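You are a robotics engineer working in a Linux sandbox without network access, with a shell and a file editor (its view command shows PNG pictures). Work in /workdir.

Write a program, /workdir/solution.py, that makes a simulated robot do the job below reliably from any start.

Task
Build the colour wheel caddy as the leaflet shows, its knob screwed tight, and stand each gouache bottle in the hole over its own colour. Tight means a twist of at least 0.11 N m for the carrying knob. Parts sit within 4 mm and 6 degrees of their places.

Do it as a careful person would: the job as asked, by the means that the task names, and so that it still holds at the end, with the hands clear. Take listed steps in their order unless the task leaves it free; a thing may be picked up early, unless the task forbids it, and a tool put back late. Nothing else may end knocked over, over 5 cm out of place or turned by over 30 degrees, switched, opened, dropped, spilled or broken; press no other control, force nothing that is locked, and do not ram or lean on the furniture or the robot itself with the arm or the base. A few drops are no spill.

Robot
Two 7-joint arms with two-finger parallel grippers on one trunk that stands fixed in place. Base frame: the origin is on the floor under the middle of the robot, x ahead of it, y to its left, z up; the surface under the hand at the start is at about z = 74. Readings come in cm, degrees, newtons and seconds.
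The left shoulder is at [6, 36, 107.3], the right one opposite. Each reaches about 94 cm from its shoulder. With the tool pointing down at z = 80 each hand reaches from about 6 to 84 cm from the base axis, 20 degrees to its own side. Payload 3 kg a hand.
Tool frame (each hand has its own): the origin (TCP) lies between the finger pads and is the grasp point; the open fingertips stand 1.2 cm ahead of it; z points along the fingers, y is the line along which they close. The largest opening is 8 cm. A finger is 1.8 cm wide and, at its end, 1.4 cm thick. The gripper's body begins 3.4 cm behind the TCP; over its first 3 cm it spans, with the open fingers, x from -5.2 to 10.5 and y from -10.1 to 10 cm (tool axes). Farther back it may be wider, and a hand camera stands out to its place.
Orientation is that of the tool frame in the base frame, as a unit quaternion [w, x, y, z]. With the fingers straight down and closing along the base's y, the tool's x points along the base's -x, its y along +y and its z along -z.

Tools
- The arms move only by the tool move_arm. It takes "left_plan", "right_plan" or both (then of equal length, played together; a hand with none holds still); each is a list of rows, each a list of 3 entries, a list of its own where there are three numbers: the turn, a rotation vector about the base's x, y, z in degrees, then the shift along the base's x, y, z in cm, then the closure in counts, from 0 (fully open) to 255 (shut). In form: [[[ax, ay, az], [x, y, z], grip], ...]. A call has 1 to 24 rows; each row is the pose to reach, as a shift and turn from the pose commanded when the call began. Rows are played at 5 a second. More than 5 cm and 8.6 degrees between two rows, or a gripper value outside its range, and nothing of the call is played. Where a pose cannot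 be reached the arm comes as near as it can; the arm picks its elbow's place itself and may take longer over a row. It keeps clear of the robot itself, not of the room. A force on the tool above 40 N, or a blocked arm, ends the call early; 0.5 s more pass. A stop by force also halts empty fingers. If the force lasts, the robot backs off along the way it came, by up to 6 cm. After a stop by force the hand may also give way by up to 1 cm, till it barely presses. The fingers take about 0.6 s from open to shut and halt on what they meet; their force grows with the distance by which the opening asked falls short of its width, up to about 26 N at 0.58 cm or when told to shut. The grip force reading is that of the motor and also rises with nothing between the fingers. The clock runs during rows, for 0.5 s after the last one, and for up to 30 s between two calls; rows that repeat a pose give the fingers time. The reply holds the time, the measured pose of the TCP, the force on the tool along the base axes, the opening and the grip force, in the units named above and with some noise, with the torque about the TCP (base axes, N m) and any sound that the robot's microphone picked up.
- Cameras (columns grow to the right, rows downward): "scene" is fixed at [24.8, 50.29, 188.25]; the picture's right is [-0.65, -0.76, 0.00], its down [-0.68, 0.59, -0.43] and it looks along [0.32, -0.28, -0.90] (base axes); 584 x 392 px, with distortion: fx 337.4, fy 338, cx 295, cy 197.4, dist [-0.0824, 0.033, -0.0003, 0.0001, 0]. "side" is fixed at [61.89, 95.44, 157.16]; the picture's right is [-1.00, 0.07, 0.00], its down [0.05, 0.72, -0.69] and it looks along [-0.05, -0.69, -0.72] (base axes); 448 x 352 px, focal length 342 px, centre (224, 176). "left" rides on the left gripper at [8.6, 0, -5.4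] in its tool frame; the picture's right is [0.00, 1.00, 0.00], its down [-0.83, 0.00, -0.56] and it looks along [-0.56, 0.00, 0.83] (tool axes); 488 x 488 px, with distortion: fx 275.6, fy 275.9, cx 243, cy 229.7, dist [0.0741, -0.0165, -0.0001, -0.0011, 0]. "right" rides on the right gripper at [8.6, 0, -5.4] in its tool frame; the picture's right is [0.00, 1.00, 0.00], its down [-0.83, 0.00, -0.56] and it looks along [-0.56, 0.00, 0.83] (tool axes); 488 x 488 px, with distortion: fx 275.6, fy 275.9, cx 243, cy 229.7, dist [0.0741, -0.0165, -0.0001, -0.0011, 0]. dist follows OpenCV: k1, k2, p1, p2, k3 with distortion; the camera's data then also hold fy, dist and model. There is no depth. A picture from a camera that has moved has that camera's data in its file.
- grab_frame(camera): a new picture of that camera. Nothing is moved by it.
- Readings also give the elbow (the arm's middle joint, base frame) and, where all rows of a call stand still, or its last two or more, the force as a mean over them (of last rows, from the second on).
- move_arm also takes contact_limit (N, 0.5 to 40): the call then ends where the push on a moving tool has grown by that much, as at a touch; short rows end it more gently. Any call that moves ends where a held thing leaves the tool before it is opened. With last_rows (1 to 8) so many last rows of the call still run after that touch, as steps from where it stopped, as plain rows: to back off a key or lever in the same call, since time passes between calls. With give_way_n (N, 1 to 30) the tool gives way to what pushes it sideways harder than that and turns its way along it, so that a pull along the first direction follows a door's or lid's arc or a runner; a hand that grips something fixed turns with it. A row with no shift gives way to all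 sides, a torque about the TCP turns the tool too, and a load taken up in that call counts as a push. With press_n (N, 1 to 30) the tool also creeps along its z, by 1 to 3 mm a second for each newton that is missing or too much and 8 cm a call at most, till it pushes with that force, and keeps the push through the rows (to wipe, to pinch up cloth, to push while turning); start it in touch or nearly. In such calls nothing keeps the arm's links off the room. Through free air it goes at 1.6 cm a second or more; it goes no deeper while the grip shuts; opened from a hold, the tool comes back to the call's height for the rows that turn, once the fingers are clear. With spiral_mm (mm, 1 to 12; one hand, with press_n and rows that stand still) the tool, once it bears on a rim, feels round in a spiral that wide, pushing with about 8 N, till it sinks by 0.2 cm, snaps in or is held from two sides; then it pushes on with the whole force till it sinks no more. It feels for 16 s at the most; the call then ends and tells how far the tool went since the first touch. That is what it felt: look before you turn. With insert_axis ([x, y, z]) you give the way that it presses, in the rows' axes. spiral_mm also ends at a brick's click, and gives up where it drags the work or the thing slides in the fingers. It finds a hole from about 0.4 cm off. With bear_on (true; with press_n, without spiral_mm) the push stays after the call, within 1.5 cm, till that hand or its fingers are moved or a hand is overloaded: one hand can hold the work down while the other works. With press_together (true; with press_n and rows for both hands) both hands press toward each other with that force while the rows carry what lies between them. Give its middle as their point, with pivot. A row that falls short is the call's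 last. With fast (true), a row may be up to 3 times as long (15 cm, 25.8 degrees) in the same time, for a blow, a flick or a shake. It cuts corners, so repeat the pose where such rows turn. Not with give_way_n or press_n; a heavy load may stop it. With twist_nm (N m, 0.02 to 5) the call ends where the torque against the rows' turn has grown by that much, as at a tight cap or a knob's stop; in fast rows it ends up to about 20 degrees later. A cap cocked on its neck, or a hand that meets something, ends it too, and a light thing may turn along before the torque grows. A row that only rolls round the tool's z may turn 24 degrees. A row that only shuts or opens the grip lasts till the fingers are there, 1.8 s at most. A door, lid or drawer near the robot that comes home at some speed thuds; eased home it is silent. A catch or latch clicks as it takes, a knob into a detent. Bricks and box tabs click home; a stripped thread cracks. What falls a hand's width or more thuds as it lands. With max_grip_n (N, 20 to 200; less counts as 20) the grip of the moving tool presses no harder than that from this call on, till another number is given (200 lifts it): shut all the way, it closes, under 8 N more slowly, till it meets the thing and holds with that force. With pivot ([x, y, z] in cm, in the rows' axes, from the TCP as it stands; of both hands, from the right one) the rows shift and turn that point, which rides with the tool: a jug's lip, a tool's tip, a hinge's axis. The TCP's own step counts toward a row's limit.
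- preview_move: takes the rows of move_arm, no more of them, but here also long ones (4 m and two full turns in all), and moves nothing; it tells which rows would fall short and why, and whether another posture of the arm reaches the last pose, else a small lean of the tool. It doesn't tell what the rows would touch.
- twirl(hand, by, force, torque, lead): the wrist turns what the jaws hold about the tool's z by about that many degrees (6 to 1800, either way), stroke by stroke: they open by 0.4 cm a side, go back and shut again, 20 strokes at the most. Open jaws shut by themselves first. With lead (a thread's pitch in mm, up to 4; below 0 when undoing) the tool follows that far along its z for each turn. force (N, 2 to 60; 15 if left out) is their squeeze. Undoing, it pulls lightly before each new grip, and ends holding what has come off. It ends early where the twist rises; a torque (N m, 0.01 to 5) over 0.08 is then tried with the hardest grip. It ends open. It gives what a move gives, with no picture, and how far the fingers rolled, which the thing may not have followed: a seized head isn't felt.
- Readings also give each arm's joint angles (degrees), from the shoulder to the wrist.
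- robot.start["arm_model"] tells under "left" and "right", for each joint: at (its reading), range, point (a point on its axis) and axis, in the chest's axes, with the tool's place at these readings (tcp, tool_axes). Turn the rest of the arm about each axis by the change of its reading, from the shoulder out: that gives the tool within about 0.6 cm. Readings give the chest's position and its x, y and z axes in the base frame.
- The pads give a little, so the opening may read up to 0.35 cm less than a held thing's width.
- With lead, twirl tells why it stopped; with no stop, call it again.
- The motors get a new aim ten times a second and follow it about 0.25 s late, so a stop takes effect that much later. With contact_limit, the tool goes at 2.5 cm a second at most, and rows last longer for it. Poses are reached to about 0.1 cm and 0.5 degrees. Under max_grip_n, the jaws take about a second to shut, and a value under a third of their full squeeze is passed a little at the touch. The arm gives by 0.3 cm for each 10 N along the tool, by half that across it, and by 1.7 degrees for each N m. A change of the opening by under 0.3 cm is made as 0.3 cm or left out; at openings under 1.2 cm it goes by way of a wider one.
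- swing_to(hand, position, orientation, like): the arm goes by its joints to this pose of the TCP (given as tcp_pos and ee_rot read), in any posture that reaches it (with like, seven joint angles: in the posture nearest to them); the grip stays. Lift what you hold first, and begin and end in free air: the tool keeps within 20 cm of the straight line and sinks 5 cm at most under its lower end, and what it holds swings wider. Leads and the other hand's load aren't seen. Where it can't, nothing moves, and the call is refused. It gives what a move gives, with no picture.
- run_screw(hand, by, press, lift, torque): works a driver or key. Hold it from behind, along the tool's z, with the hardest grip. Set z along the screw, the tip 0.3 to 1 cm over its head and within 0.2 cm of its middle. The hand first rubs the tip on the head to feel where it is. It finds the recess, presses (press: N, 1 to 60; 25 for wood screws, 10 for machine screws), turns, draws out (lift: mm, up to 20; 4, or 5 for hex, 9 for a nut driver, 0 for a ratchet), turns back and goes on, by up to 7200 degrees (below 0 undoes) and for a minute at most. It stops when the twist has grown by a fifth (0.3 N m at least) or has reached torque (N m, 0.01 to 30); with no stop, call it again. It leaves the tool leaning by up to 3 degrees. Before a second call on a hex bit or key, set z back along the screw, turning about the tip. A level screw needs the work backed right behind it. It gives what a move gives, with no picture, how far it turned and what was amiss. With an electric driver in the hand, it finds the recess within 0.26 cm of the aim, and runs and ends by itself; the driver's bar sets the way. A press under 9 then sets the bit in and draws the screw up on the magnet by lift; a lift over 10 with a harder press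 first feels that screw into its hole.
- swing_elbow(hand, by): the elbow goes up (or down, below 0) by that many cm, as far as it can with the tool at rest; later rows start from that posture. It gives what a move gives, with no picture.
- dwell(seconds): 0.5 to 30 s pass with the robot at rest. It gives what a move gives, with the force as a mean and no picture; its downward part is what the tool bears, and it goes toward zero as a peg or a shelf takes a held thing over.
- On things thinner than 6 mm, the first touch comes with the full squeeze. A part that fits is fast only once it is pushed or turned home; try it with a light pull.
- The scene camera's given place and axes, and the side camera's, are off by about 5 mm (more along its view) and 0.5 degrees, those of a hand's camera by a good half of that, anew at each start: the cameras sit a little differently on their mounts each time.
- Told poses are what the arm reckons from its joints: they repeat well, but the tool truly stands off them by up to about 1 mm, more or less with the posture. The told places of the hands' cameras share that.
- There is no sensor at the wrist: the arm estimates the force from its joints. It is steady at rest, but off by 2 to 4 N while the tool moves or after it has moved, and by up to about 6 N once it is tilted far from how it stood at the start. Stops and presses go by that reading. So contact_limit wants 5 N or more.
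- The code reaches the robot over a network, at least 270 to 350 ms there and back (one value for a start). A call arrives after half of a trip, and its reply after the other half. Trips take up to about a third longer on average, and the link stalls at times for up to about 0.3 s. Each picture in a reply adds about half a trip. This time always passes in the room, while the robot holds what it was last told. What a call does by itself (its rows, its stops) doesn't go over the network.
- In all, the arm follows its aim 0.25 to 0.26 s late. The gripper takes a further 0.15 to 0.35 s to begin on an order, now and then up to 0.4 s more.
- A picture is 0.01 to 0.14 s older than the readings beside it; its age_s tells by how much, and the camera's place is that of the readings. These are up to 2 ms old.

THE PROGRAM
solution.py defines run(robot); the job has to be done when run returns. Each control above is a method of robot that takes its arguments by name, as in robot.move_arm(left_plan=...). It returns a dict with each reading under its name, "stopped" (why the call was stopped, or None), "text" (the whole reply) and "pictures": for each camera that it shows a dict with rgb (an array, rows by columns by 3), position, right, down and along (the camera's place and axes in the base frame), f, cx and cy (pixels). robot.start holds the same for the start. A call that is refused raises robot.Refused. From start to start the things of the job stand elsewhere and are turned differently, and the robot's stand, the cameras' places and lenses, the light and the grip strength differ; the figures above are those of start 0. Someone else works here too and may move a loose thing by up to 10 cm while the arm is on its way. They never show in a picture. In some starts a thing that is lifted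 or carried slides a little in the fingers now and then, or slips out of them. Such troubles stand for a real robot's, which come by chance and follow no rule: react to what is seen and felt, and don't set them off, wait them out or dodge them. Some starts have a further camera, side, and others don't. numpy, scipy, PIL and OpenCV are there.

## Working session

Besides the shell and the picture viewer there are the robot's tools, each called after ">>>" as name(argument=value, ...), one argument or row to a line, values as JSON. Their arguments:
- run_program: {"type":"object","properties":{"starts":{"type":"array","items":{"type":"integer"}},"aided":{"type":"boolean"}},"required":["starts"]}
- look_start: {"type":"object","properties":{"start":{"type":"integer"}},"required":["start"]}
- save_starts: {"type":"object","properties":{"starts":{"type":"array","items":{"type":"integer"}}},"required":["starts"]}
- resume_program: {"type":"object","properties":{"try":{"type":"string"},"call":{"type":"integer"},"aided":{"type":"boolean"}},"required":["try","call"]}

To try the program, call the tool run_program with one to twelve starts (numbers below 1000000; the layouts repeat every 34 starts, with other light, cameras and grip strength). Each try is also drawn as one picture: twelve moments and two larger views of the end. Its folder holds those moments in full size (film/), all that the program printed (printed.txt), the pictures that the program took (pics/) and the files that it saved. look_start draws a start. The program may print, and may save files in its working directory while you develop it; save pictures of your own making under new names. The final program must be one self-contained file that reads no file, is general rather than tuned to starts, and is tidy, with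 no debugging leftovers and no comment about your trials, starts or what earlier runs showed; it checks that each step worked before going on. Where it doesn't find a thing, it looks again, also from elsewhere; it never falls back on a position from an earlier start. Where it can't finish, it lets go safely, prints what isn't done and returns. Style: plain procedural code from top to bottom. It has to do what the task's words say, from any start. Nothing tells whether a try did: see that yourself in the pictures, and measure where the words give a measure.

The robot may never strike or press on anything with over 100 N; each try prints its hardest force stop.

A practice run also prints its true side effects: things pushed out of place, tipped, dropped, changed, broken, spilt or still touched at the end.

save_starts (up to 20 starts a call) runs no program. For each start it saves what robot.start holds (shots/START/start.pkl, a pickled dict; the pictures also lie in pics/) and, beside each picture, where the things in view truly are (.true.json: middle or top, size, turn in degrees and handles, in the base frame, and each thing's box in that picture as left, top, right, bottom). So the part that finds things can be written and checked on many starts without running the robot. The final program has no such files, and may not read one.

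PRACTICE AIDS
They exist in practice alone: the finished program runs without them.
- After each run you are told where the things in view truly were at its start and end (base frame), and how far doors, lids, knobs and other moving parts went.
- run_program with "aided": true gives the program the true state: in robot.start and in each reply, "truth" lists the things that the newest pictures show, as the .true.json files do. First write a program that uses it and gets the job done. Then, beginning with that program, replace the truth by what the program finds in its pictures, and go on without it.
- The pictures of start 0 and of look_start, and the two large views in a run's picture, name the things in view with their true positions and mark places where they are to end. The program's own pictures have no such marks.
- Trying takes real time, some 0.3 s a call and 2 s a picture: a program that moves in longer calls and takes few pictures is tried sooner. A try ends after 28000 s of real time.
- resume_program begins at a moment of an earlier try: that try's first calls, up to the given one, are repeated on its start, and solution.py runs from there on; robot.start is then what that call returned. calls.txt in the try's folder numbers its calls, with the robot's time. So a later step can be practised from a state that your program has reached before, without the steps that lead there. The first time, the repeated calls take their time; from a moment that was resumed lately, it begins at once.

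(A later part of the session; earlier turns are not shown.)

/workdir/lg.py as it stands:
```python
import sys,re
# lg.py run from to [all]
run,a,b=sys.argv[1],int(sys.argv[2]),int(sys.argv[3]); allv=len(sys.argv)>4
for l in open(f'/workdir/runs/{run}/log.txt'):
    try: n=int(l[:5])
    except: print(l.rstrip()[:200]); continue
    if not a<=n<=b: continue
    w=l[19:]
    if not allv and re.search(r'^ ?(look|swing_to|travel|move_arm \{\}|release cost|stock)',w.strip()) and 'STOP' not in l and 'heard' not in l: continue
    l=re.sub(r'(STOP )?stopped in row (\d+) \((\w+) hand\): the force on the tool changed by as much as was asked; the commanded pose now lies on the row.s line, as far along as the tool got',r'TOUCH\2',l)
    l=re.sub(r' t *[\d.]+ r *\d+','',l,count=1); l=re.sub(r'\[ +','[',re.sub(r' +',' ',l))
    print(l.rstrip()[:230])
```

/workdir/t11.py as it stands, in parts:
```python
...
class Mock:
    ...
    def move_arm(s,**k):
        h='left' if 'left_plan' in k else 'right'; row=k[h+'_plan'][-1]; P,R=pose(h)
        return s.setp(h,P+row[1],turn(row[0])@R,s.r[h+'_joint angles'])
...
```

```bash
cd /workdir; python3 lg.py 041_start224 205 258 all; ls runs/041_start224/*.pkl | head -30; grep -n "^ *2[45][0-9]" runs/041_start224/calls.txt | cut -c1-300 | head -30
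```

```text
 205 look left
 205 travel left [39.28 4.96 101.14] level 13.5 detour 0 room 2.8 q [44. -16. -0. 149. -5. 35. 17.]
 206 swing_to {'hand': 'left'} l [39.37, 4.95, 101.11] F [2.2, 1.9, 0.8] w 7.96
 207 look left
 207 travel left [45.48 -1.3 99.23] level 13.5 detour 0 room 2.8 q [43. 5. -0. 125. 0. 50. 73.]
 208 swing_to {'hand': 'left'} l [45.52, -1.3, 99.26] F [0.1, 2.5, 0.0] w 7.96
 209 look left
 209 travel left [70.19 18.37 97.23] level 13.5 detour 0 room 2.8 q [15. 26. -0. 98. 0. 57. -165.]
 210 swing_to {'hand': 'left'} l [70.24, 18.37, 97.21] F [0.4, -0.1, -0.5] w 7.96
 211 look left
 211 travel left [70.45 18.22 97.23] level 13.5 detour 0 room 2.8 q [15. 26. -0. 97. 0. 57. -45.]
 212 swing_to {'hand': 'left'} l [70.49, 18.23, 97.27] F [0.1, 0.4, 0.7] w 7.96
 213 look left
 213 travel left [70.45 18.52 97.23] level 13.5 detour 0 room 2.8 q [15. 26. -0. 97. 0. 57. 75.]
 214 swing_to {'hand': 'left'} l [70.5, 18.47, 97.27] F [0.3, 0.6, -0.2] w 7.96
 215 look left
 215 base [-0.05 -0.09 -0.06] -0.08 score 0.93 882 TRUE[colour e[0.01 -0.02 0.05] tilt 0.0/0]
 215 follow bottle yellow [71.31 -13.52 79.16] moved [0.07 -0.05 0.16] tilt 0.0 score 0.74 TRUE[yellow e[0.01 -0.02 0.16] tilt 0.0/0]
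 215 follow bottle teal [69.5 0.47 79.15] moved [0.02 0.03 -0.09] tilt 0.0 score 0.75 TRUE[teal e[0. -0.03 0.15] tilt 0.0/0]
 215 follow bottle orange [84.95 24.29 79.03] moved [0.08 0.02 -0.08] tilt 0.0 score 0.74 TRUE[orange e[0.05 -0.01 0.03] tilt 0.0/0]
 215 follow knob None [68.03 -6.23 75.95] moved [-0.15 -0.14 -0.15] tilt 79.6 score 0.74 TRUE[carrying e[0.03 -0.03 0.05] tilt 79.6/80]
 215 follow pillar None [56.05 37.36 76.99] moved [-0.01 0.02 -0.03] tilt 0.0 score 0.71 TRUE[spacer e[-0.05 -0.04 -0.01] tilt 0.0/0]
 215 follow pillar None [45.95 -0.04 74.46] moved [-0.07 -0.03 0.13] tilt 91.3 score 0.65 TRUE[spacer e[-0.05 -0.04 -0.04] tilt 91.3/90]
 215 seated? pillar 1 [-0.34 0.95 -0.39] tilt 20.9 score 0.30 244 TRUE[spacer e[-0.26 0.69 -2.4 ] tilt 20.9/1]
 215 seated? pillar 2 [-0.58 -0.19 -0.17] tilt 7.9 score 0.35 252 TRUE[spacer e[-4.94 -0.93 -2.17] tilt 7.9/1]
 215 seated? pillar 3 [0.82 -0.46 -0.71] tilt 21.3 score 0.31 235 TRUE[spacer e[-3.05 -5.65 -2.72] tilt 21.3/1]
 215 seated? pillar 4 [-0.13 -0.77 -0.04] tilt 13.3 score 0.32 265 TRUE[spacer e[0.45 -5.47 -2.05] tilt 13.3/1]
 215 stock plate None 0 [74.53 54.6 74.97] tilt 0 score 0.93 TRUE[guide e[-0.06 -0. 0.04] tilt 0.3/0]
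 215 stock bottle yellow 44 [71.31 -13.52 79.16] tilt 0 score 0.74 TRUE[yellow e[0.01 -0.02 0.16] tilt 0.0/0]
 215 stock bottle teal 182 [69.5 0.47 79.15] tilt 0 score 0.75 TRUE[teal e[0. -0.03 0.15] tilt 0.0/0]
 215 stock bottle blue 228 [80.92 0.89 79.06] tilt 0 score 0.74 TRUE[blue e[-0.08 -0.01 0.06] tilt 0.0/0]
 215 stock bottle red 4 [79.25 -5.22 79.1 ] tilt 0 score 0.75 TRUE[red e[-0.15 -0.02 0.1 ] tilt 0.0/0]
 215 stock bottle purple 262 [80.29 -20.17 78.52] tilt 0 score 0.75 TRUE[purple e[-0.11 -0.07 0.02] tilt 0.0/0]
 215 stock bottle orange 21 [84.95 24.29 79.03] tilt 0 score 0.74 TRUE[orange e[0.05 -0.01 0.03] tilt 0.0/0]
 215 stock bottle green 109 [89.74 -18.69 78.56] tilt 0 score 0.71 TRUE[green e[-0.06 0.01 0.06] tilt 0.0/0]
 215 stock bottle pink 328 [88.66 -5.51 79.07] tilt 0 score 0.74 TRUE[pink e[-0.04 -0.01 0.07] tilt 0.0/0]
 215 stock knob None 0 [68.03 -6.23 75.95] tilt 80 score 0.74 TRUE[carrying e[0.03 -0.03 0.05] tilt 79.6/80]
 215 stock pillar None 0 [56.05 37.36 76.99] tilt 0 score 0.71 TRUE[spacer e[-0.05 -0.04 -0.01] tilt 0.0/0]
 215 stock pillar None 0 [55.17 55.52 76.44] tilt 0 score 0.71 TRUE[spacer e[-0.03 0.02 0.04] tilt 0.0/0]
 215 stock pillar None 0 [51.39 45.57 76.47] tilt 0 score 0.64 TRUE[spacer e[-0.01 -0.03 0.07] tilt 0.0/0]
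 215 stock pillar None 0 [45.95 -0.04 74.33] tilt 90 score 0.65 TRUE[spacer e[-0.05 -0.04 -0.17] tilt 90.0/90]
 215 CHECKPOINT []
 215 travel left [45.21 0.39 90.23] level 13.5 detour 0 room 2.8 q [42. 12. -0. 131. 0. 37. -168.]
 216 swing_to {'hand': 'left'} l [45.27, 0.42, 90.28] F [3.1, 2.2, -0.6] w 7.96
 217 look left
 217 travel left [45.95 -0.88 90.23] level 13.5 detour 0 room 2.8 q [43. 14. -0. 128. 0. 38. -47.]
 218 swing_to {'hand': 'left'} l [45.99, -0.93, 90.19] F [2.4, 0.9, 0.2] w 7.96
 219 look left
 219 travel left [46.68 0.39 90.23] level 13.5 detour 0 room 2.8 q [41. 13. -0. 129. 0. 38. 71.]
 220 swing_to {'hand': 'left'} l [46.72, 0.36, 90.24] F [0.8, 1.0, 1.2] w 7.96
 221 look left
 221 follow pillar None [45.97 -0.05 74.5 ] moved [0.02 -0.01 0.17] tilt 90.2 score 0.72 TRUE[spacer e[-0.03 -0.05 0. ] tilt 90.2/90]
 221 PLAN pillar None [45.97 -0.05 74.33] tilt 90 right ((4.6, -44, (0.9178125466090891), 2.0), (0)) cost 8.0 pillar 3 [68.33 15.81 75.68] 0.0
 221 travel left [30. 38. 134.] level 13.5 detour 0 room 2.8 q [-5. -49. -0. 120. 0. 109. -5.]
 222 swing_to {'hand': 'left'}
 222 travel right [47.65 -0.07 83.75] level 13.5 detour 0 room 2.4 q [32. 37. 0. 93. 23. 90. 24.]
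 223 swing_to {'hand': 'right'} r [47.55, 0.0, 88.48] F [0.5, -1.3, -2.4] w 8.0
 224 move_arm {} r [47.8, -0.1, 83.82] F [-0.2, -1.6, -1.4] w 8.0
 225 look right
 225 follow pillar None [45.91 -0.07 74.3 ] moved [-0.06 -0.02 -0.03] tilt 89.2 score 0.58 TRUE[spacer e[-0.09 -0.07 -0.2 ] tilt 89.2/90]
 226 move_arm {} r [47.51, -0.13, 77.73] F [-0.7, 0.2, -2.8] w 3.41
 227 look right
 227 follow pillar None [45.89 -0.01 74.34] moved [-0.02 0.06 0.01] tilt 90.2 score 0.58 TRUE[spacer e[-0.11 -0.01 -0.16] tilt 90.2/90]
 228 move_arm {'contact_limit': 9} r [47.57, -0.03, 75.3] F [2.0, 0.5, -0.4] w 3.41
 229 look right
 229 at grip [-0.01 -0. 0.05] 0.59 TRUE[spacer e[-0.12 -0.01 -0.12] tilt 90.1/90] tcp err [-0. -0.01 0.05]
 230 move_arm {} r [47.57, -0.03, 75.3] F [2.02, 0.31, -1.1] w 1.29
 231 look right
 232 move_arm {} r [47.55, -0.06, 77.25] F [-0.4, 0.0, -2.9] w 1.29
 233 move_arm {} r [47.55, -0.06, 81.26] F [1.4, 0.4, -2.0] w 1.29
 234 look right
 234 hold pillar same 0.85 TRUE[spacer e[-0.1 -0.06 -0.22] tilt 90.0/90]
 234 release cost 1.02
 234 travel right [67.69 15.01 84.79] level 13.5 detour 0 room 2.8 q [31. 45. 14. 92. 33. 0. -47.]
 235 move_arm {} r [47.54, -0.02, 88.87] F [0.1, 1.2, -1.4] w 1.29
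 236 swing_to {'hand': 'right'} r [67.73, 14.98, 91.7] F [-1.7, -0.3, 0.0] w 1.29
 237 move_arm {} r [67.61, 15.05, 84.85] F [-0.8, -1.7, 1.0] w 1.29
 238 look right
 238 hold pillar same 0.21 TRUE[spacer e[0.03 0.05 -0.07] tilt 0.3/1]
 238 hold pillar 0.06 [-0.03 -0.01 0.03] turn [0.08 -0.34 -0.08] score 0.77/0.64 gain 0.10/0.06 TRUE[spacer e[0.03 0.05 -0.07] tilt 0.3/1]
 238 base [-0.05 0.06 -0.11] -0.09 score 0.86 253 TRUE[colour e[-0.04 0.04 -0.05] tilt 0.0/0]
 239 move_arm {'contact_limit': 8} r [67.62, 15.06, 82.82] F [-1.5, -1.1, 2.1] w 1.29
 240 move_arm {'contact_limit': 8} r [67.68, 15.14, 81.89] F [-2.1, -1.0, -0.3] w 1.29
 241 look right
 241 hold pillar same 0.23 TRUE[spacer e[0.05 0.12 -0.12] tilt 0.4/0]
 241 hold pillar 0.06 [-0.02 -0.01 0.03] turn [0.08 -0.34 -0.08] score 0.78/0.64 gain 0.11/0.06 TRUE[spacer e[0.05 0.12 -0.12] tilt 0.4/0]
 241 base [0.05 0.04 -0.02] 0.00 score 0.85 257 TRUE[colour e[0.01 0.09 -0.07] tilt 0.0/0]
 242 move_arm {'contact_limit': 8} r [67.64, 15.09, 81.45] F [-0.9, -0.6, -0.4] w 1.29
 243 move_arm {'contact_limit': 8} r [67.64, 15.1, 81.03] F [-0.4, -0.8, 1.4] w 1.29
 244 move_arm {'contact_limit': 6} r [67.79, 15.18, 80.55] F [-0.8, -0.6, 1.3] w 1.29 TOUCH10
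 245 move_arm {'contact_limit': 6} r [67.71, 15.11, 80.55] F [-1.9, -0.3, -1.1] w 1.29 TOUCH6
 245 feel [0. 0. 0.] at [0.03 -0.01 0.63] tool [0.01 -0.03] [-1.9, -0.3, -1.1]
 246 move_arm {} r [67.57, 15.2, 81.15] F [-1.3, -1.1, -2.0] w 1.29
 247 move_arm {} r [67.69, 15.07, 80.82] F [-2.4, -1.7, 0.2] w 1.29
 248 move_arm {'contact_limit': 6} r [67.67, 15.13, 79.92] F [-0.9, -1.1, 1.7] w 1.29 TOUCH13
 249 move_arm {'contact_limit': 6} r [67.67, 15.11, 79.92] F [-1.6, -0.9, 1.6] w 1.29 TOUCH5
 249 feel [-0.06 0.02 0. ] at [-0.01 -0.01 0. ] tool [-0.02 0. ] [-1.6, -0.9, 1.6]
 250 move_arm {} r [70.5, 16.45, 89.21] F [-0.79, -0.04, 3.32] w 3.48 STOP stopped in row 2 (right hand): the force on the tool passed its limit at 430 N (the readings are from after the stop); the commanded pose is now the measur
 251 move_arm {} r [70.48, 16.31, 90.99] F [-1.0, 0.3, -0.7] w 2.29 {'stops so far': '1, the hardest at 430 N'}
 252 move_arm {} r [70.51, 16.42, 91.76] F [-0.9, 0.7, -1.3] w 2.29 {'stops so far': '1, the hardest at 430 N'}
 253 move_arm {} r [70.52, 16.41, 95.21] F [-2.2, 0.7, 0.2] w 2.29 {'stops so far': '1, the hardest at 430 N'}
 254 look right
 255 move_arm {} r [70.52, 16.43, 101.24] F [-0.9, -1.9, 0.5] w 2.29 {'stops so far': '1, the hardest at 430 N'}
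 256 look right
 256 base [-0.13 -0.05 -0.02] 0.22 score 0.15 18 TRUE[colour e[-1.42 2.04 -0.09] tilt 0.0/0]
 256 seated? pillar 3 [0. 0. 0.] tilt 0.0 score 0.00 0 TRUE[spacer e[0.02 0.22 -2.13] tilt 0.0/0]
 256 CHECKPOINT ['pillar 3']
 256 PLAN pillar None [56.05 37.36 76.99] tilt 0 left ((4.5, 20, 0, 1.8), (0)) cost 1.6 pillar 4 [72.77 16.4 75.55] 0.0
 256 travel right [30. -38. 134.] level 13.5 detour 0 room 2.3 q [-5. -49. 0. 120. -0. 109. -5.]
 257 swing_to {'hand': 'right'} {'stops so far': '1, the hardest at 430 N'}
 257 travel left [56.05 37.36 87.81] level 13.5 detour 0 room 2.8 q [-1. 18. -0. 121. -1. 60. -1.]
 258 swing_to {'hand': 'left'} l [56.11, 37.35, 88.45] F [-0.1, 1.8, -0.3] w 7.96 {'stops so far': '1, the hardest at 430 N'}
runs/041_start224/c_0000.pkl
runs/041_start224/c_0078.pkl
runs/041_start224/c_0186.pkl
runs/041_start224/c_0215.pkl
runs/041_start224/c_0256.pkl
runs/041_start224/c_0273.pkl
runs/041_start224/c_0310.pkl
runs/041_start224/c_0339.pkl
runs/041_start224/c_0379.pkl
runs/041_start224/c_0409.pkl
runs/041_start224/c_0434.pkl
runs/041_start224/c_0464.pkl
runs/041_start224/c_0471.pkl
runs/041_start224/c_0500.pkl
runs/041_start224/c_0532.pkl
runs/041_start224/c_0565.pkl
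runs/041_start224/c_0602.pkl
runs/041_start224/c_0656.pkl
runs/041_start224/c_0690.pkl
runs/041_start224/c_0721.pkl
runs/041_start224/c_0756.pkl
runs/041_start224/c_0790.pkl
runs/041_start224/c_0821.pkl
runs/041_start224/c_0852.pkl
runs/041_start224/c_0883.pkl
runs/041_start224/c_0908.pkl
runs/041_start224/c_0940.pkl
runs/041_start224/c_0947.pkl
runs/041_start224/d_inspect_0084.pkl
runs/041_start224/d_inspect_0221.pkl
240:240 478.9 s move_arm
241:241 479.3 s grab_frame
242:242 480.9 s move_arm
243:243 482.1 s move_arm
244:244 485.0 s move_arm
245:245 487.1 s move_arm
246:246 488.5 s move_arm
247:247 489.8 s move_arm
248:248 493.2 s move_arm
249:249 495.1 s move_arm
250:250 496.6 s move_arm
251:251 498.0 s move_arm
252:252 499.1 s move_arm
253:253 500.4 s move_arm
254:254 500.8 s grab_frame
255:255 502.9 s move_arm
256:256 503.3 s grab_frame
257:257 509.5 s swing_to
258:258 512.6 s swing_to
259:259 513.8 s move_arm
```

```bash
cd /workdir; grep -n "^ *250 " runs/041_start224/log.txt | cut -c1-900; cat > solution.py <<'E'
import numpy as np
def run(robot):
    r=robot.start
    print(r["right_joint angles"], r["right_tcp_pos"], r["right_elbow"])
    g=int(255*(1-2.29/8))
    p=robot.preview_move(right_plan=[[[0,0,0],[0,0,0],g]]*3)
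    print(p["text"])
    r=robot.move_arm(right_plan=[[[0,0,0],[0,0,0],g]]*3)
    print(r["text"])
E
cat dbg.py | head -80; cat build.py
```

```text
422: 250 t 496.6 r 632 move_arm {} r [70.5, 16.45, 89.21] F [-0.79, -0.04, 3.32] w 3.48 STOP stopped in row 2 (right hand): the force on the tool passed its limit at 430 N (the readings are from after the stop); the commanded pose is now the measured one {'heard': 'thud', 'stops so far': '1, the hardest at 430 N'}

# ---- development aids
import pickle, time, os
np.set_printoptions(precision=2, suppress=True, linewidth=200)
DBG = dict(n=0, log=None, truth=[], dumps=0, t0=time.time())
RESUME = None


def note(*a, brief=0, count=0, loud=0):
    if DBG["log"] is None:
        DBG["log"] = open("log.txt", "w", buffering=1)
    r = state.get("reading", {})
    if brief or count:
        DBG["n"] += 1
    if brief:
        h = a[1].get("hand") or DBG.get("hand", "left")
        a = (*a, *[x for h in HANDS if norm(np.array(r[h + "_tcp_pos"]) - park_place(h)) > 2 for x in (h[0], r[h + "_tcp_pos"], "F", r.get(h + "_mean force", r[h + "_wrist_force"]), "w", r[h + "_gripper_width"])], "STOP " + str(r["stopped"]) if r["stopped"] else "",
             {k: v for k, v in r.items() if not k.startswith(("left_", "right_", "chest", "left joints", "right joints", "stopped")) and k not in ("t", "text", "truth", "pictures", "stopped")} or "")
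    line = "%4d t%6.1f r%4.0f " % (DBG["n"], r.get("t", 0), time.time() - DBG["t0"]) + " ".join(str(x) for x in a).replace("np.float64", "").replace("np.int64", "").replace("array", "")
    DBG["log"].write(line + "\n")
    if loud > 1:
        print(line)


def truth_error(t):
    c = [x for x in DBG["truth"] if t["kind"] in x["name"]]
    if not c:
        return ""
    m = middle(t) + state["scale"] * {"plate": 0.5, "base": 2.6}.get(t["kind"], 0) * t["R"][:, 2]
    x = min(c, key=lambda x: norm(m - x["centre"]))
    return "TRUE[%s e%s tilt %.1f/%s]" % (x["name"].split()[0], m - x["centre"], tilt(t), x["tilt"])


def small(v):
    if isinstance(v, dict) and "image" in v:
        return dict({k: x for k, x in v.items() if k not in ("mask", "masked")}, image=np.round(v["image"]).astype(np.uint8))
    return type(v)(small(x) for x in v) if isinstance(v, (list, tuple)) else v


def dump(tag, data):
    DBG["dumps"] += 1
    pickle.dump((small(data), {k: v for k, v in state.items() if k not in ("robot", "cloth")}, DBG["truth"]), open("d_%s_%04d.pkl" % (tag, DBG["n"]), "wb"))


def checkpoint(tag):
    note("CHECKPOINT", tag)
    pickle.dump(({k: (np.float16(v) if k == "cloth" else v) for k, v in state.items() if k != "robot"}, DBG["n"]), open("c_%04d.pkl" % DBG["n"], "wb"))
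    DBG.setdefault("tags", []).append(tag)
    return DBG["tags"][-DBG.get("patience", 18):] == [tag] * DBG.get("patience", 18)


def resume(robot):
    grab = robot.grab_frame
    DBG["truth"] = robot.start.get("truth", [])

    def spy(**k):
        r = grab(**k)
        new = DBG["new"] = r.get("truth", [])
        DBG["truth"] = new + [x for x in DBG["truth"] if not any(x["name"] == y["name"] and ("pillar" not in x["name"] or norm(np.array(x["centre"]) - y["centre"]) < 6) for y in new)]
        return r
    robot.grab_frame = spy
    if RESUME:
        st, DBG["n"] = pickle.load(open(RESUME, "rb"))
        state.update(st, cloth=np.float32(st["cloth"]))
    return RESUME


def from_dump(robot, path):
    resume(robot)
    data, st, DBG["truth"] = pickle.load(open("/workdir/runs/" + path, "rb"))
    state.update(st, robot=robot, cloth=np.zeros(GRID.shape[:2], np.float32))
    if "left_tcp_pos" in robot.start:
        state["reading"] = robot.start
    return data


def tr(kind, near):
    x = min([x for x in DBG["new"] if kind in x["name"]] + [dict(centre=[0, 0, 0], tilt=99)], key=lambda x: norm(np.array(x["centre"]) - near))
    return x["centre"], x["tilt"]

import glob,sys
# build.py [final] [checkpoint.pkl] [experiment.py]
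src=''.join(open(f).read() for f in sorted(glob.glob('/workdir/src/*.py')))
if 'final' in sys.argv:
    src='\n'.join(l for l in src.split('\n') if not l.endswith('#D')).replace('  #F','')
else:
    src='\n'.join(l for l in src.split('\n') if not l.endswith('#F'))
    d=open('/workdir/dbg.py').read()
    for a in sys.argv[1:]:
        if a.endswith('.pkl'): d=d.replace('RESUME = None','RESUME = %r'%('/workdir/runs/'+a))
        if a.endswith('.py'): d+='\n'+open(a).read()
    src+=d
compile(src,'solution.py','exec'); open('/workdir/solution.py','w').write(src); print(len(src.split('\n')),'lines')
```

>>> resume_program(
  try="041_start224",
  call=249,
)

```text
start 224: the program ran to its end; ended at 497 s after 2 calls; force stops 0; side effects: none; picture: runs/042_start224/film.png
truly, at the start (base frame, cm): colour wheel base middle [70.3, 18.3, 78.8], turned -84.0 degrees; spacer pillar middle [55.2, 55.5, 76.4], turned -106.0 degrees; spacer pillar middle [51.4, 45.6, 76.4], turned 69.0 degrees; spacer pillar middle [56.1, 37.4, 77.0], turned 96.0 degrees; spacer pillar middle [55.1, 5.0, 74.5], turned -79.0 degrees; guide plate middle [74.6, 54.6, 75.4], turned 42.0 degrees; red gouache bottle middle [79.3, -5.2, 79.0], turned -27.0 degrees; orange gouache bottle middle [84.9, 24.3, 79.0], turned 18.0 degrees; yellow gouache bottle middle [71.3, -13.5, 79.0], turned -111.0 degrees; green gouache bottle middle [89.8, -18.7, 78.5], turned -43.0 degrees; teal gouache bottle middle [69.5, 0.5, 79.0], turned -84.0 degrees; blue gouache bottle middle [81.0, 0.9, 79.0], turned -153.0 degrees; purple gouache bottle middle [80.4, -20.1, 78.5], turned -50.0 degrees; pink gouache bottle middle [88.7, -5.5, 79.0], turned -150.0 degrees; carrying knob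 middle [68.3, -6.0, 75.9], turned 164.0 degrees; caddy project board middle [72.2, 18.5, 74.7], turned -84.0 degrees
truly, at the end (base frame, cm): colour wheel base middle [70.3, 18.3, 78.8], turned -84.0 degrees; spacer pillar middle [55.2, 55.5, 76.4], turned -106.0 degrees; spacer pillar middle [51.4, 45.6, 76.4], turned 69.0 degrees; spacer pillar middle [56.1, 37.4, 77.0], turned 96.0 degrees; spacer pillar middle [68.3, 15.9, 78.3], turned 95.0 degrees; guide plate middle [74.6, 54.6, 75.4], turned 42.0 degrees; red gouache bottle middle [79.4, -5.2, 79.0], turned -27.0 degrees; orange gouache bottle middle [84.9, 24.3, 79.0], turned 18.0 degrees; yellow gouache bottle middle [71.3, -13.5, 79.0], turned -111.0 degrees; green gouache bottle middle [89.8, -18.7, 78.5], turned -43.0 degrees; teal gouache bottle middle [69.5, 0.5, 79.0], turned -84.0 degrees; blue gouache bottle middle [81.0, 0.9, 79.0], turned -153.0 degrees; purple gouache bottle middle [80.4, -20.1, 78.5], turned -50.0 degrees; pink gouache bottle middle [88.7, -5.5, 79.0], turned -150.0 degrees; carrying knob middle [68.0, -6.2, 75.9], turned -175.0 degrees; caddy project board middle [72.2, 18.5, 74.7], turned -84.0 degrees
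[26.1, 61.2, 21.5, 85.3, 26.0, -8.4, -49.1] [67.66, 15.1, 79.91] [32.8, -19.5, 115.81]
every row is in reach
t: 497.1
left_tcp_pos: [30.03, 37.98, 133.99]
left_ee_rot: [-0.002, 0.001, 1.0, 0.0]
left_wrist_force: [1.1, 0.4, -0.7]
left_mean force: [1.15, 0.47, -0.62]
left_torque: [-0.09, 0.13, 0.09]
left_gripper_width: 7.96
left_grip_force: 0.2
left_joint angles: [-4.5, -48.6, -0.1, 119.6, -0.1, 109.2, -4.7]
left_elbow: [-12.18, 34.62, 134.4]
right_tcp_pos: [67.58, 15.15, 79.94]
right_ee_rot: [0.342, -0.401, 0.834, 0.163]
right_wrist_force: [-1.5, -0.2, 0.9]
right_mean force: [-1.55, -0.59, 1.02]
right_torque: [0.17, -0.39, 0.06]
right_gripper_width: 2.29
right_grip_force: 0.0
right_joint angles: [26.2, 61.1, 21.6, 85.5, 26.0, -8.5, -49.1]
right_elbow: [32.8, -19.5, 115.81]
right joints allow a turn about the tool's z of: [200.0, -250.0]
chest position: [0.0, 0.01, 107.3]
chest axes: [[1.0, 0.0, 0.0], [0.0, 1.0, 0.0], [0.0, 0.0, 1.0]]
```

```bash
cd /workdir; cat > solution.py <<'E'
import numpy as np
def run(robot):
    r=robot.start
    print(r["text"])
E
ls runs/041_start224/film | head -20; head -c 1500 runs/041_start224/printed.txt; ls runs/041_start224 | grep -v pkl
```

```text
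00_0s.png
01_49s.png
02_89s.png
03_173s.png
04_279s.png
05_434s.png
06_604s.png
07_839s.png
08_1050s.png
09_1315s.png
10_1543s.png
11_1853s.png
The caddy is built and filled.
built 14 calls 948 real 2491
calls.txt
film
film.png
log.txt
pics
printed.txt
solution.py
```

>>> resume_program(
  try="041_start224",
  call=250,
)

```text
start 224: the program ran to its end; ended at 497 s after 0 calls; force stops 1, the hardest at 430 N; side effects: none; picture: runs/043_start224/film.png
truly, at the start (base frame, cm): colour wheel base middle [70.3, 18.3, 78.8], turned -84.0 degrees; spacer pillar middle [55.2, 55.5, 76.4], turned -106.0 degrees; spacer pillar middle [51.4, 45.6, 76.4], turned 69.0 degrees; spacer pillar middle [56.1, 37.4, 77.0], turned 96.0 degrees; spacer pillar middle [55.1, 5.0, 74.5], turned -79.0 degrees; guide plate middle [74.6, 54.6, 75.4], turned 42.0 degrees; red gouache bottle middle [79.3, -5.2, 79.0], turned -27.0 degrees; orange gouache bottle middle [84.9, 24.3, 79.0], turned 18.0 degrees; yellow gouache bottle middle [71.3, -13.5, 79.0], turned -111.0 degrees; green gouache bottle middle [89.8, -18.7, 78.5], turned -43.0 degrees; teal gouache bottle middle [69.5, 0.5, 79.0], turned -84.0 degrees; blue gouache bottle middle [81.0, 0.9, 79.0], turned -153.0 degrees; purple gouache bottle middle [80.4, -20.1, 78.5], turned -50.0 degrees; pink gouache bottle middle [88.7, -5.5, 79.0], turned -150.0 degrees; carrying knob middle [68.3, -6.0, 75.9], turned 164.0 degrees; caddy project board middle [72.2, 18.5, 74.7], turned -84.0 degrees
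truly, at the end (base frame, cm): colour wheel base middle [71.6, 16.3, 78.8], turned -68.0 degrees; spacer pillar middle [55.2, 55.5, 76.4], turned -106.0 degrees; spacer pillar middle [51.4, 45.6, 76.4], turned 69.0 degrees; spacer pillar middle [56.1, 37.4, 77.0], turned 96.0 degrees; spacer pillar middle [89.3, 29.6, 77.0], turned -151.0 degrees; guide plate middle [74.6, 54.6, 75.4], turned 42.0 degrees; red gouache bottle middle [79.4, -5.2, 79.0], turned -27.0 degrees; orange gouache bottle middle [84.9, 24.3, 79.0], turned 18.0 degrees; yellow gouache bottle middle [71.3, -13.5, 79.0], turned -111.0 degrees; green gouache bottle middle [89.8, -18.7, 78.5], turned -43.0 degrees; blue gouache bottle middle [81.0, 0.9, 79.0], turned -153.0 degrees; purple gouache bottle middle [80.4, -20.1, 78.5], turned -50.0 degrees; pink gouache bottle middle [88.7, -5.5, 79.0], turned -150.0 degrees; carrying knob middle [68.0, -6.2, 75.9], turned -175.0 degrees; caddy project board middle [72.2, 18.5, 74.7], turned -84.0 degrees; caddy leaflet middle [100.4, 17.5, 87.1], turned -83.0 degrees
t: 496.6
left_tcp_pos: [29.95, 38.02, 134.05]
left_ee_rot: [0.0, 0.001, 1.0, 0.001]
left_wrist_force: [1.4, 0.5, -1.1]
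left_mean force: [1.17, 0.51, -0.59]
left_torque: [-0.05, 0.12, 0.08]
left_gripper_width: 7.96
left_grip_force: 0.0
left_joint angles: [-4.5, -48.7, -0.1, 119.6, -0.2, 109.1, -4.7]
left_elbow: [-12.31, 34.59, 134.29]
right_tcp_pos: [70.48, 16.42, 89.2]
right_ee_rot: [0.447, -0.378, 0.799, 0.137]
right_wrist_force: [-3.3, 0.0, -0.2]
right_mean force: [-0.79, -0.04, 3.32]
right_torque: [0.17, -0.38, -0.16]
right_gripper_width: 3.48
right_grip_force: 0.0
right_joint angles: [28.6, 57.0, 20.1, 83.9, 25.7, -17.2, -48.2]
right_elbow: [31.61, -18.79, 118.03]
right joints allow a turn about the tool's z of: [250.0, -300.0]
chest position: [-0.01, 0.01, 107.3]
chest axes: [[1.0, 0.0001, 0.0001], [-0.0001, 1.0, 0.0], [-0.0001, 0.0, 1.0]]
heard: thud
stops so far: 1, the hardest at 430 N
stopped in row 2 (right hand): the force on the tool passed its limit at 430 N (the readings are from after the stop); the commanded pose is now the measured one
```

```bash
cd /workdir; cat > solution.py <<'E'
import numpy as np
def run(robot):
    g=int(255*(1-2.29/8))
    r=robot.move_arm(right_plan=[[[0,0,0],[0,0,0],g]]*3)
    print(g, r["t"], r["stopped"], r["right_tcp_pos"], r["right_gripper_width"])
E
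```

```text
(no output)
```

>>> resume_program(
  try="041_start224",
  call=249,
)

```text
start 224: the program ran to its end; ended at 497 s after 1 calls; force stops 1, the hardest at 430 N; side effects: none; picture: runs/044_start224/film.png
truly, at the start (base frame, cm): colour wheel base middle [70.3, 18.3, 78.8], turned -84.0 degrees; spacer pillar middle [55.2, 55.5, 76.4], turned -106.0 degrees; spacer pillar middle [51.4, 45.6, 76.4], turned 69.0 degrees; spacer pillar middle [56.1, 37.4, 77.0], turned 96.0 degrees; spacer pillar middle [55.1, 5.0, 74.5], turned -79.0 degrees; guide plate middle [74.6, 54.6, 75.4], turned 42.0 degrees; red gouache bottle middle [79.3, -5.2, 79.0], turned -27.0 degrees; orange gouache bottle middle [84.9, 24.3, 79.0], turned 18.0 degrees; yellow gouache bottle middle [71.3, -13.5, 79.0], turned -111.0 degrees; green gouache bottle middle [89.8, -18.7, 78.5], turned -43.0 degrees; teal gouache bottle middle [69.5, 0.5, 79.0], turned -84.0 degrees; blue gouache bottle middle [81.0, 0.9, 79.0], turned -153.0 degrees; purple gouache bottle middle [80.4, -20.1, 78.5], turned -50.0 degrees; pink gouache bottle middle [88.7, -5.5, 79.0], turned -150.0 degrees; carrying knob middle [68.3, -6.0, 75.9], turned 164.0 degrees; caddy project board middle [72.2, 18.5, 74.7], turned -84.0 degrees
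truly, at the end (base frame, cm): colour wheel base middle [71.6, 16.3, 78.8], turned -68.0 degrees; spacer pillar middle [55.2, 55.5, 76.4], turned -106.0 degrees; spacer pillar middle [51.4, 45.6, 76.4], turned 69.0 degrees; spacer pillar middle [56.1, 37.4, 77.0], turned 96.0 degrees; spacer pillar middle [89.3, 29.6, 77.0], turned -151.0 degrees; guide plate middle [74.6, 54.6, 75.4], turned 42.0 degrees; red gouache bottle middle [79.4, -5.2, 79.0], turned -27.0 degrees; orange gouache bottle middle [84.9, 24.3, 79.0], turned 18.0 degrees; yellow gouache bottle middle [71.3, -13.5, 79.0], turned -111.0 degrees; green gouache bottle middle [89.8, -18.7, 78.5], turned -43.0 degrees; blue gouache bottle middle [81.0, 0.9, 79.0], turned -153.0 degrees; purple gouache bottle middle [80.4, -20.1, 78.5], turned -50.0 degrees; pink gouache bottle middle [88.7, -5.5, 79.0], turned -150.0 degrees; carrying knob middle [68.0, -6.2, 75.9], turned -175.0 degrees; caddy project board middle [72.2, 18.5, 74.7], turned -84.0 degrees; caddy leaflet middle [100.4, 17.5, 87.1], turned -83.0 degrees
182 496.6 stopped in row 2 (right hand): the force on the tool passed its limit at 430 N (the readings are from after the stop); the commanded pose is now the measured one [70.49, 16.43, 89.2] 3.48
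```

```bash
cd /workdir; cat > solution.py <<'E'
import numpy as np, time
def run(robot):
    g=int(255*(1-2.29/8))
    time.sleep(0.35)
    for k in range(30):
        r=robot.move_arm(right_plan=[[[0,0,0],[0,0,0],g]]*3)
        print(k, r["stopped"] or "", r["right_gripper_width"], end="; ")
        if r["stopped"]: break
        r=robot.move_arm(right_plan=[[[0,0,0],[0,0,0],255]]*5)
        if r["stopped"]: print(r["stopped"]); break
E
```

```text
(no output)
```

>>> resume_program(
  try="041_start224",
  call=249,
)

```text
start 224: the program ran to its end; ended at 620 s after 60 calls; force stops 0; side effects: none; picture: runs/045_start224/film.png
truly, at the start (base frame, cm): colour wheel base middle [70.3, 18.3, 78.8], turned -84.0 degrees; spacer pillar middle [55.2, 55.5, 76.4], turned -106.0 degrees; spacer pillar middle [51.4, 45.6, 76.4], turned 69.0 degrees; spacer pillar middle [56.1, 37.4, 77.0], turned 96.0 degrees; spacer pillar middle [55.1, 5.0, 74.5], turned -79.0 degrees; guide plate middle [74.6, 54.6, 75.4], turned 42.0 degrees; red gouache bottle middle [79.3, -5.2, 79.0], turned -27.0 degrees; orange gouache bottle middle [84.9, 24.3, 79.0], turned 18.0 degrees; yellow gouache bottle middle [71.3, -13.5, 79.0], turned -111.0 degrees; green gouache bottle middle [89.8, -18.7, 78.5], turned -43.0 degrees; teal gouache bottle middle [69.5, 0.5, 79.0], turned -84.0 degrees; blue gouache bottle middle [81.0, 0.9, 79.0], turned -153.0 degrees; purple gouache bottle middle [80.4, -20.1, 78.5], turned -50.0 degrees; pink gouache bottle middle [88.7, -5.5, 79.0], turned -150.0 degrees; carrying knob middle [68.3, -6.0, 75.9], turned 164.0 degrees; caddy project board middle [72.2, 18.5, 74.7], turned -84.0 degrees
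truly, at the end (base frame, cm): colour wheel base middle [70.3, 18.3, 78.8], turned -84.0 degrees; spacer pillar middle [55.2, 55.5, 76.4], turned -106.0 degrees; spacer pillar middle [51.4, 45.6, 76.4], turned 69.0 degrees; spacer pillar middle [56.1, 37.4, 77.0], turned 96.0 degrees; spacer pillar middle [73.3, 11.6, 77.1], turned 120.0 degrees; guide plate middle [74.6, 54.6, 75.4], turned 42.0 degrees; red gouache bottle middle [79.4, -5.2, 79.0], turned -27.0 degrees; orange gouache bottle middle [84.9, 24.3, 79.0], turned 18.0 degrees; yellow gouache bottle middle [71.3, -13.5, 79.0], turned -111.0 degrees; green gouache bottle middle [89.8, -18.7, 78.5], turned -43.0 degrees; teal gouache bottle middle [69.5, 0.5, 79.0], turned -84.0 degrees; blue gouache bottle middle [81.0, 0.9, 79.0], turned -153.0 degrees; purple gouache bottle middle [80.4, -20.1, 78.5], turned -50.0 degrees; pink gouache bottle middle [88.7, -5.5, 79.0], turned -150.0 degrees; carrying knob middle [68.0, -6.2, 75.9], turned -175.0 degrees; caddy project board middle [72.2, 18.5, 74.7], turned -84.0 degrees
0  2.29; 1  2.3; 2  2.3; 3  2.3; 4  2.3; 5  2.3; 6  2.3; 7  2.3; 8  2.3; 9  2.3; 10  2.3; 11  2.3; 12  2.3; 13  2.3; 14  2.3; 15  2.3; 16  2.3; 17  2.3; 18  2.3; 19  2.3; 20  2.3; 21  2.3; 22  2.3; 23  2.3; 24  2.3; 25  2.3; 26  2.3; 27  2.3; 28  2.3; 29  2.3;
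```

```bash
cd /workdir; grep -h "PLAN pillar" runs/0[23]*/log.txt runs/041*/log.txt | grep "pillar [1-4] " | sed -E 's/.*tilt ([0-9]+) (left|right) \(\(([0-9.]+), (-?[0-9]+).*/\1 \3 \4/' | awk '{print ($1>45?"lying":"up"), $2, $3}' | sort | uniq -c | sort -k2,2 -k1,1nr | head -40; grep -c "pillar does not sit" runs/0[23]*/log.txt runs/041*/log.txt | grep -v ":0"; grep -l "thud" runs/0[23]*/log.txt runs/041*/log.txt | wc -l
```

```text
     34 lying 4.6 -44
     14 lying 4.6 65
      6 lying 4.1 -44
      5 lying 4.6 55
      3 lying 4.6 -48
    257 up 4.5 30
    150 up 4.5 -30
     60 up 4.5 -20
     60 up 4.5 20
     16 up 4.5 10
      8 up 4.2 42
      5 up 4.2 -30
      2 up 4.5 42
      1 up 4.5 0
      1 up 4.6 48
runs/025_start19/log.txt:1
runs/035_start141/log.txt:1
runs/035_start143/log.txt:2
46
```

```bash
cd /workdir; cat > solution.py <<'E'
import numpy as np, time
def run(robot):
    h="right"
    g=int(255*(1-2.29/8))
    time.sleep(0.2)
    def go(rows,**k):
        r=robot.move_arm(**{h+"_plan":rows},**k)
        if r["stopped"] and "as much as was asked" not in r["stopped"]: print("STOP",r["stopped"][:90])
        if r.get("heard"): print("heard",r["heard"])
        return r
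    for k in range(60):
        r=go([[[0,0,0],[0,0,0],g]]*3)
        if r["stopped"]: break
        r=go([[[0,0,0],[0,0,0],255]]*5)
        print(k, r[h+"_gripper_width"], end=" ")
        if r[h+"_gripper_width"]<0.9: break
        go([[[0,0,0],[0,0,0.3],255]])
        for _ in range(2): r=go([[[0,0,0],[0,0,-0.11*i],255] for i in range(1,9)],contact_limit=6)
        print(r[h+"_tcp_pos"][2], end="; ")
E
```

```text
(no output)
```

>>> resume_program(
  try="041_start224",
  call=249,
)

```text
start 224: the program ran to its end; ended at 499 s after 2 calls; force stops 0; side effects: none; picture: runs/046_start224/film.png
truly, at the start (base frame, cm): colour wheel base middle [70.3, 18.3, 78.8], turned -84.0 degrees; spacer pillar middle [55.2, 55.5, 76.4], turned -106.0 degrees; spacer pillar middle [51.4, 45.6, 76.4], turned 69.0 degrees; spacer pillar middle [56.1, 37.4, 77.0], turned 96.0 degrees; spacer pillar middle [55.1, 5.0, 74.5], turned -79.0 degrees; guide plate middle [74.6, 54.6, 75.4], turned 42.0 degrees; red gouache bottle middle [79.3, -5.2, 79.0], turned -27.0 degrees; orange gouache bottle middle [84.9, 24.3, 79.0], turned 18.0 degrees; yellow gouache bottle middle [71.3, -13.5, 79.0], turned -111.0 degrees; green gouache bottle middle [89.8, -18.7, 78.5], turned -43.0 degrees; teal gouache bottle middle [69.5, 0.5, 79.0], turned -84.0 degrees; blue gouache bottle middle [81.0, 0.9, 79.0], turned -153.0 degrees; purple gouache bottle middle [80.4, -20.1, 78.5], turned -50.0 degrees; pink gouache bottle middle [88.7, -5.5, 79.0], turned -150.0 degrees; carrying knob middle [68.3, -6.0, 75.9], turned 164.0 degrees; caddy project board middle [72.2, 18.5, 74.7], turned -84.0 degrees
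truly, at the end (base frame, cm): colour wheel base middle [70.3, 18.3, 78.8], turned -84.0 degrees; spacer pillar middle [55.2, 55.5, 76.4], turned -106.0 degrees; spacer pillar middle [51.4, 45.6, 76.4], turned 69.0 degrees; spacer pillar middle [56.1, 37.4, 77.0], turned 96.0 degrees; spacer pillar middle [70.6, 44.0, 75.1], turned 89.0 degrees; guide plate middle [74.6, 54.6, 75.4], turned 42.0 degrees; red gouache bottle middle [79.4, -5.2, 79.0], turned -27.0 degrees; orange gouache bottle middle [84.9, 24.3, 79.0], turned 18.0 degrees; yellow gouache bottle middle [71.3, -13.5, 79.0], turned -111.0 degrees; green gouache bottle middle [89.8, -18.7, 78.5], turned -43.0 degrees; teal gouache bottle middle [69.5, 0.5, 79.0], turned -84.0 degrees; blue gouache bottle middle [81.0, 0.9, 79.0], turned -153.0 degrees; purple gouache bottle middle [80.4, -20.1, 78.5], turned -50.0 degrees; pink gouache bottle middle [88.7, -5.5, 79.0], turned -150.0 degrees; carrying knob middle [68.0, -6.2, 75.9], turned -175.0 degrees; caddy project board middle [72.2, 18.5, 74.7], turned -84.0 degrees
0 0.0
```

```bash
cd /workdir; cat > exp/rel.py <<'E'
import numpy as np, time
EXTRA=0.0
def run(robot):
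    h="right"
    g=int(255*(1-2.29/8))
    time.sleep(0.35)
    def go(rows,**k):
        r=robot.move_arm(**{h+"_plan":rows},**k)
        if r["stopped"] and "as much as was asked" not in r["stopped"]: print("STOP",r["stopped"][:90])
        if r.get("heard"): print("heard",r["heard"])
        return r
    for k in range(60):
        r=go([[[0,0,0],[0,0,0],g]]*3)
        if r["stopped"]: break
        r=go([[[0,0,0],[0,0,0],255]]*5)
        print(k, r[h+"_gripper_width"], end=" ")
        if r[h+"_gripper_width"]<0.9: break
        go([[[0,0,0],[0,0,0.3],255]])
        for _ in range(2): r=go([[[0,0,0],[0,0,-0.11*i],255] for i in range(1,9)],contact_limit=6)
        if EXTRA: r=go([[[0,0,0],[0,0,-EXTRA],255]])
        print(r[h+"_tcp_pos"][2], r[h+"_wrist_force"][2], end="; ")
E
cp exp/rel.py solution.py
```

```text
(no output)
```

>>> resume_program(
  try="041_start224",
  call=249,
)

```text
start 224: the program ran to its end; ended at 500 s after 2 calls; force stops 0; side effects: none; picture: runs/047_start224/film.png
truly, at the start (base frame, cm): colour wheel base middle [70.3, 18.3, 78.8], turned -84.0 degrees; spacer pillar middle [55.2, 55.5, 76.4], turned -106.0 degrees; spacer pillar middle [51.4, 45.6, 76.4], turned 69.0 degrees; spacer pillar middle [56.1, 37.4, 77.0], turned 96.0 degrees; spacer pillar middle [55.1, 5.0, 74.5], turned -79.0 degrees; guide plate middle [74.6, 54.6, 75.4], turned 42.0 degrees; red gouache bottle middle [79.3, -5.2, 79.0], turned -27.0 degrees; orange gouache bottle middle [84.9, 24.3, 79.0], turned 18.0 degrees; yellow gouache bottle middle [71.3, -13.5, 79.0], turned -111.0 degrees; green gouache bottle middle [89.8, -18.7, 78.5], turned -43.0 degrees; teal gouache bottle middle [69.5, 0.5, 79.0], turned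 -84.0 degrees; blue gouache bottle middle [81.0, 0.9, 79.0], turned -153.0 degrees; purple gouache bottle middle [80.4, -20.1, 78.5], turned -50.0 degrees; pink gouache bottle middle [88.7, -5.5, 79.0], turned -150.0 degrees; carrying knob middle [68.3, -6.0, 75.9], turned 164.0 degrees; caddy project board middle [72.2, 18.5, 74.7], turned -84.0 degrees
truly, at the end (base frame, cm): colour wheel base middle [70.3, 18.3, 78.8], turned -84.0 degrees; spacer pillar middle [55.2, 55.5, 76.4], turned -106.0 degrees; spacer pillar middle [51.4, 45.6, 76.4], turned 69.0 degrees; spacer pillar middle [56.1, 37.4, 77.0], turned 96.0 degrees; spacer pillar middle [73.3, 11.6, 77.1], turned 120.0 degrees; guide plate middle [74.6, 54.6, 75.4], turned 42.0 degrees; red gouache bottle middle [79.4, -5.2, 79.0], turned -27.0 degrees; orange gouache bottle middle [84.9, 24.3, 79.0], turned 18.0 degrees; yellow gouache bottle middle [71.3, -13.5, 79.0], turned -111.0 degrees; green gouache bottle middle [89.8, -18.7, 78.5], turned -43.0 degrees; teal gouache bottle middle [69.5, 0.5, 79.0], turned -84.0 degrees; blue gouache bottle middle [81.0, 0.9, 79.0], turned -153.0 degrees; purple gouache bottle middle [80.4, -20.1, 78.5], turned -50.0 degrees; pink gouache bottle middle [88.7, -5.5, 79.0], turned -150.0 degrees; carrying knob middle [68.0, -6.2, 75.9], turned -175.0 degrees; caddy project board middle [72.2, 18.5, 74.7], turned -84.0 degrees
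heard thud
0 0.0
```

```bash
cd /workdir; cat > solution.py <<'E'
import numpy as np, time
def run(robot):
    h="right"
    g=int(255*(1-2.29/8))
    def see(tag):
        r=robot.grab_frame(camera=h)
        print(tag,[(t["name"][:6],t["centre"],t["tilt"]) for t in r["truth"] if "base" in t["name"] or "pillar" in t["name"] and abs(t["centre"][0]-68)<9])
        return r
    def go(rows,**k):
        r=robot.move_arm(**{h+"_plan":rows},**k)
        if r["stopped"] and "as much as was asked" not in r["stopped"]: print("STOP",r["stopped"][:90])
        if r.get("heard"): print("heard",r["heard"])
        print(r[h+"_tcp_pos"], r[h+"_wrist_force"], r[h+"_gripper_width"])
        return r
    r=see("start")
    print([t for t in r["truth"] if "pillar" in t["name"]][0])
    go([[[0,0,0],[0,0,-0.12],255]])
    see("pushed")
    go([[[0,0,0],[0,0,0],g]]*3)
    see("open")
    robot.dwell(seconds=3)
    see("later")
E
```

```text
(no output)
```

>>> resume_program(
  try="041_start224",
  call=249,
  aided=true,
)

```text
start 224: the program ran to its end; ended at 504 s after 7 calls; force stops 1, the hardest at 244 N; side effects: none; picture: runs/048_start224/film.png
truly, at the start (base frame, cm): colour wheel base middle [70.3, 18.3, 78.8], turned -84.0 degrees; spacer pillar middle [55.2, 55.5, 76.4], turned -106.0 degrees; spacer pillar middle [51.4, 45.6, 76.4], turned 69.0 degrees; spacer pillar middle [56.1, 37.4, 77.0], turned 96.0 degrees; spacer pillar middle [55.1, 5.0, 74.5], turned -79.0 degrees; guide plate middle [74.6, 54.6, 75.4], turned 42.0 degrees; red gouache bottle middle [79.3, -5.2, 79.0], turned -27.0 degrees; orange gouache bottle middle [84.9, 24.3, 79.0], turned 18.0 degrees; yellow gouache bottle middle [71.3, -13.5, 79.0], turned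 -111.0 degrees; green gouache bottle middle [89.8, -18.7, 78.5], turned -43.0 degrees; teal gouache bottle middle [69.5, 0.5, 79.0], turned -84.0 degrees; blue gouache bottle middle [81.0, 0.9, 79.0], turned -153.0 degrees; purple gouache bottle middle [80.4, -20.1, 78.5], turned -50.0 degrees; pink gouache bottle middle [88.7, -5.5, 79.0], turned -150.0 degrees; carrying knob middle [68.3, -6.0, 75.9], turned 164.0 degrees; caddy project board middle [72.2, 18.5, 74.7], turned -84.0 degrees
truly, at the end (base frame, cm): colour wheel base middle [81.0, 4.9, 78.8], turned -57.0 degrees; spacer pillar middle [55.2, 55.5, 76.4], turned -106.0 degrees; spacer pillar middle [51.4, 45.6, 76.4], turned 69.0 degrees; spacer pillar middle [56.1, 37.4, 77.0], turned 96.0 degrees; spacer pillar middle [81.7, 0.3, 75.3], turned 69.0 degrees; guide plate middle [74.6, 54.6, 75.4], turned 42.0 degrees; red gouache bottle middle [80.4, -6.6, 79.0], turned -92.0 degrees; orange gouache bottle middle [84.9, 24.3, 79.0], turned 18.0 degrees; yellow gouache bottle middle [71.3, -13.5, 79.0], turned -111.0 degrees; green gouache bottle middle [93.0, -24.0, 75.3], turned 31.0 degrees; teal gouache bottle middle [61.6, -5.7, 75.9], turned -25.0 degrees; blue gouache bottle middle [84.2, -21.0, 75.5], turned -156.0 degrees; purple gouache bottle middle [80.4, -20.1, 78.5], turned -50.0 degrees; pink gouache bottle middle [88.7, -5.5, 79.0], turned -150.0 degrees; carrying knob middle [67.3, -15.8, 75.9], turned -36.0 degrees; caddy project board middle [72.2, 18.5, 74.7], turned -84.0 degrees
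start [('colour', [70.3, 18.3, 78.8], 0), ('spacer', [68.3, 15.8, 78.3], 3)]
{'name': 'spacer pillar', 'centre': [55.2, 55.5, 76.4], 'size': [1.4, 1.4, 5.2], 'yaw': -106.0, 'tilt': 0, 'foot_top_z': [73.8, 79.0]}
[67.64, 15.13, 79.91] [0.8, -1.5, 2.9] 1.29
pushed [('colour', [70.3, 18.3, 78.8], 0), ('spacer', [68.3, 15.8, 78.3], 3)]
STOP stopped in row 1 (right hand): the force on the tool passed its limit at 244 N (the readin
[67.35, 16.04, 83.38] [-3.7, -0.1, 0.4] 2.29
open [('colour', [81.0, 4.9, 78.8], 0)]
later [('colour', [81.0, 4.9, 78.8], 0)]
```

```bash
cd /workdir; cat > solution.py <<'E'
import numpy as np, time
def run(robot):
    h="right"
    g=int(255*(1-2.29/8))
    def see():
        r=robot.grab_frame(camera=h)
        p=[t["tilt"] for t in r["truth"] if "pillar" in t["name"] and abs(t["centre"][0]-68.3)+abs(t["centre"][1]-15.8)<1.5]
        return p[0] if p else None
    def go(rows,**k):
        r=robot.move_arm(**{h+"_plan":rows},**k)
        if r["stopped"] and "as much as was asked" not in r["stopped"]: print("STOP",r["stopped"][:90])
        if r.get("heard"): print("heard",r["heard"])
        return r
    d=np.array([.63,.78,0])
    print("start",see())
    go([[[0,0,0],list(d*0.1),255]]); t=see(); print("+0.1",t)
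    s=1 if t<3 else -1
    for _ in range(5):
        if t==0: break
        go([[[0,0,0],list(s*d*0.07),255]]); t=see(); print(s*0.07,t)
    for shift in [0]*8+[.07,-.07]*4+[.14,-.14]*4+[.21,-.21]*4+[.3,-.3]*4:
        go([[[0,0,0],[0,0,0],g]]*3)
        after=see()
        print("tilt",t,"->",after,end="; ")
        if after is None: break
        go([[[0,0,0],[0,0,0],255]]*5)
        go([[[0,0,0],list(d*shift),255]])
        go([[[0,0,0],[0,0,-0.11*i],255] for i in range(1,9)],contact_limit=6)
        t=see()
E
```

```text
(no output)
```

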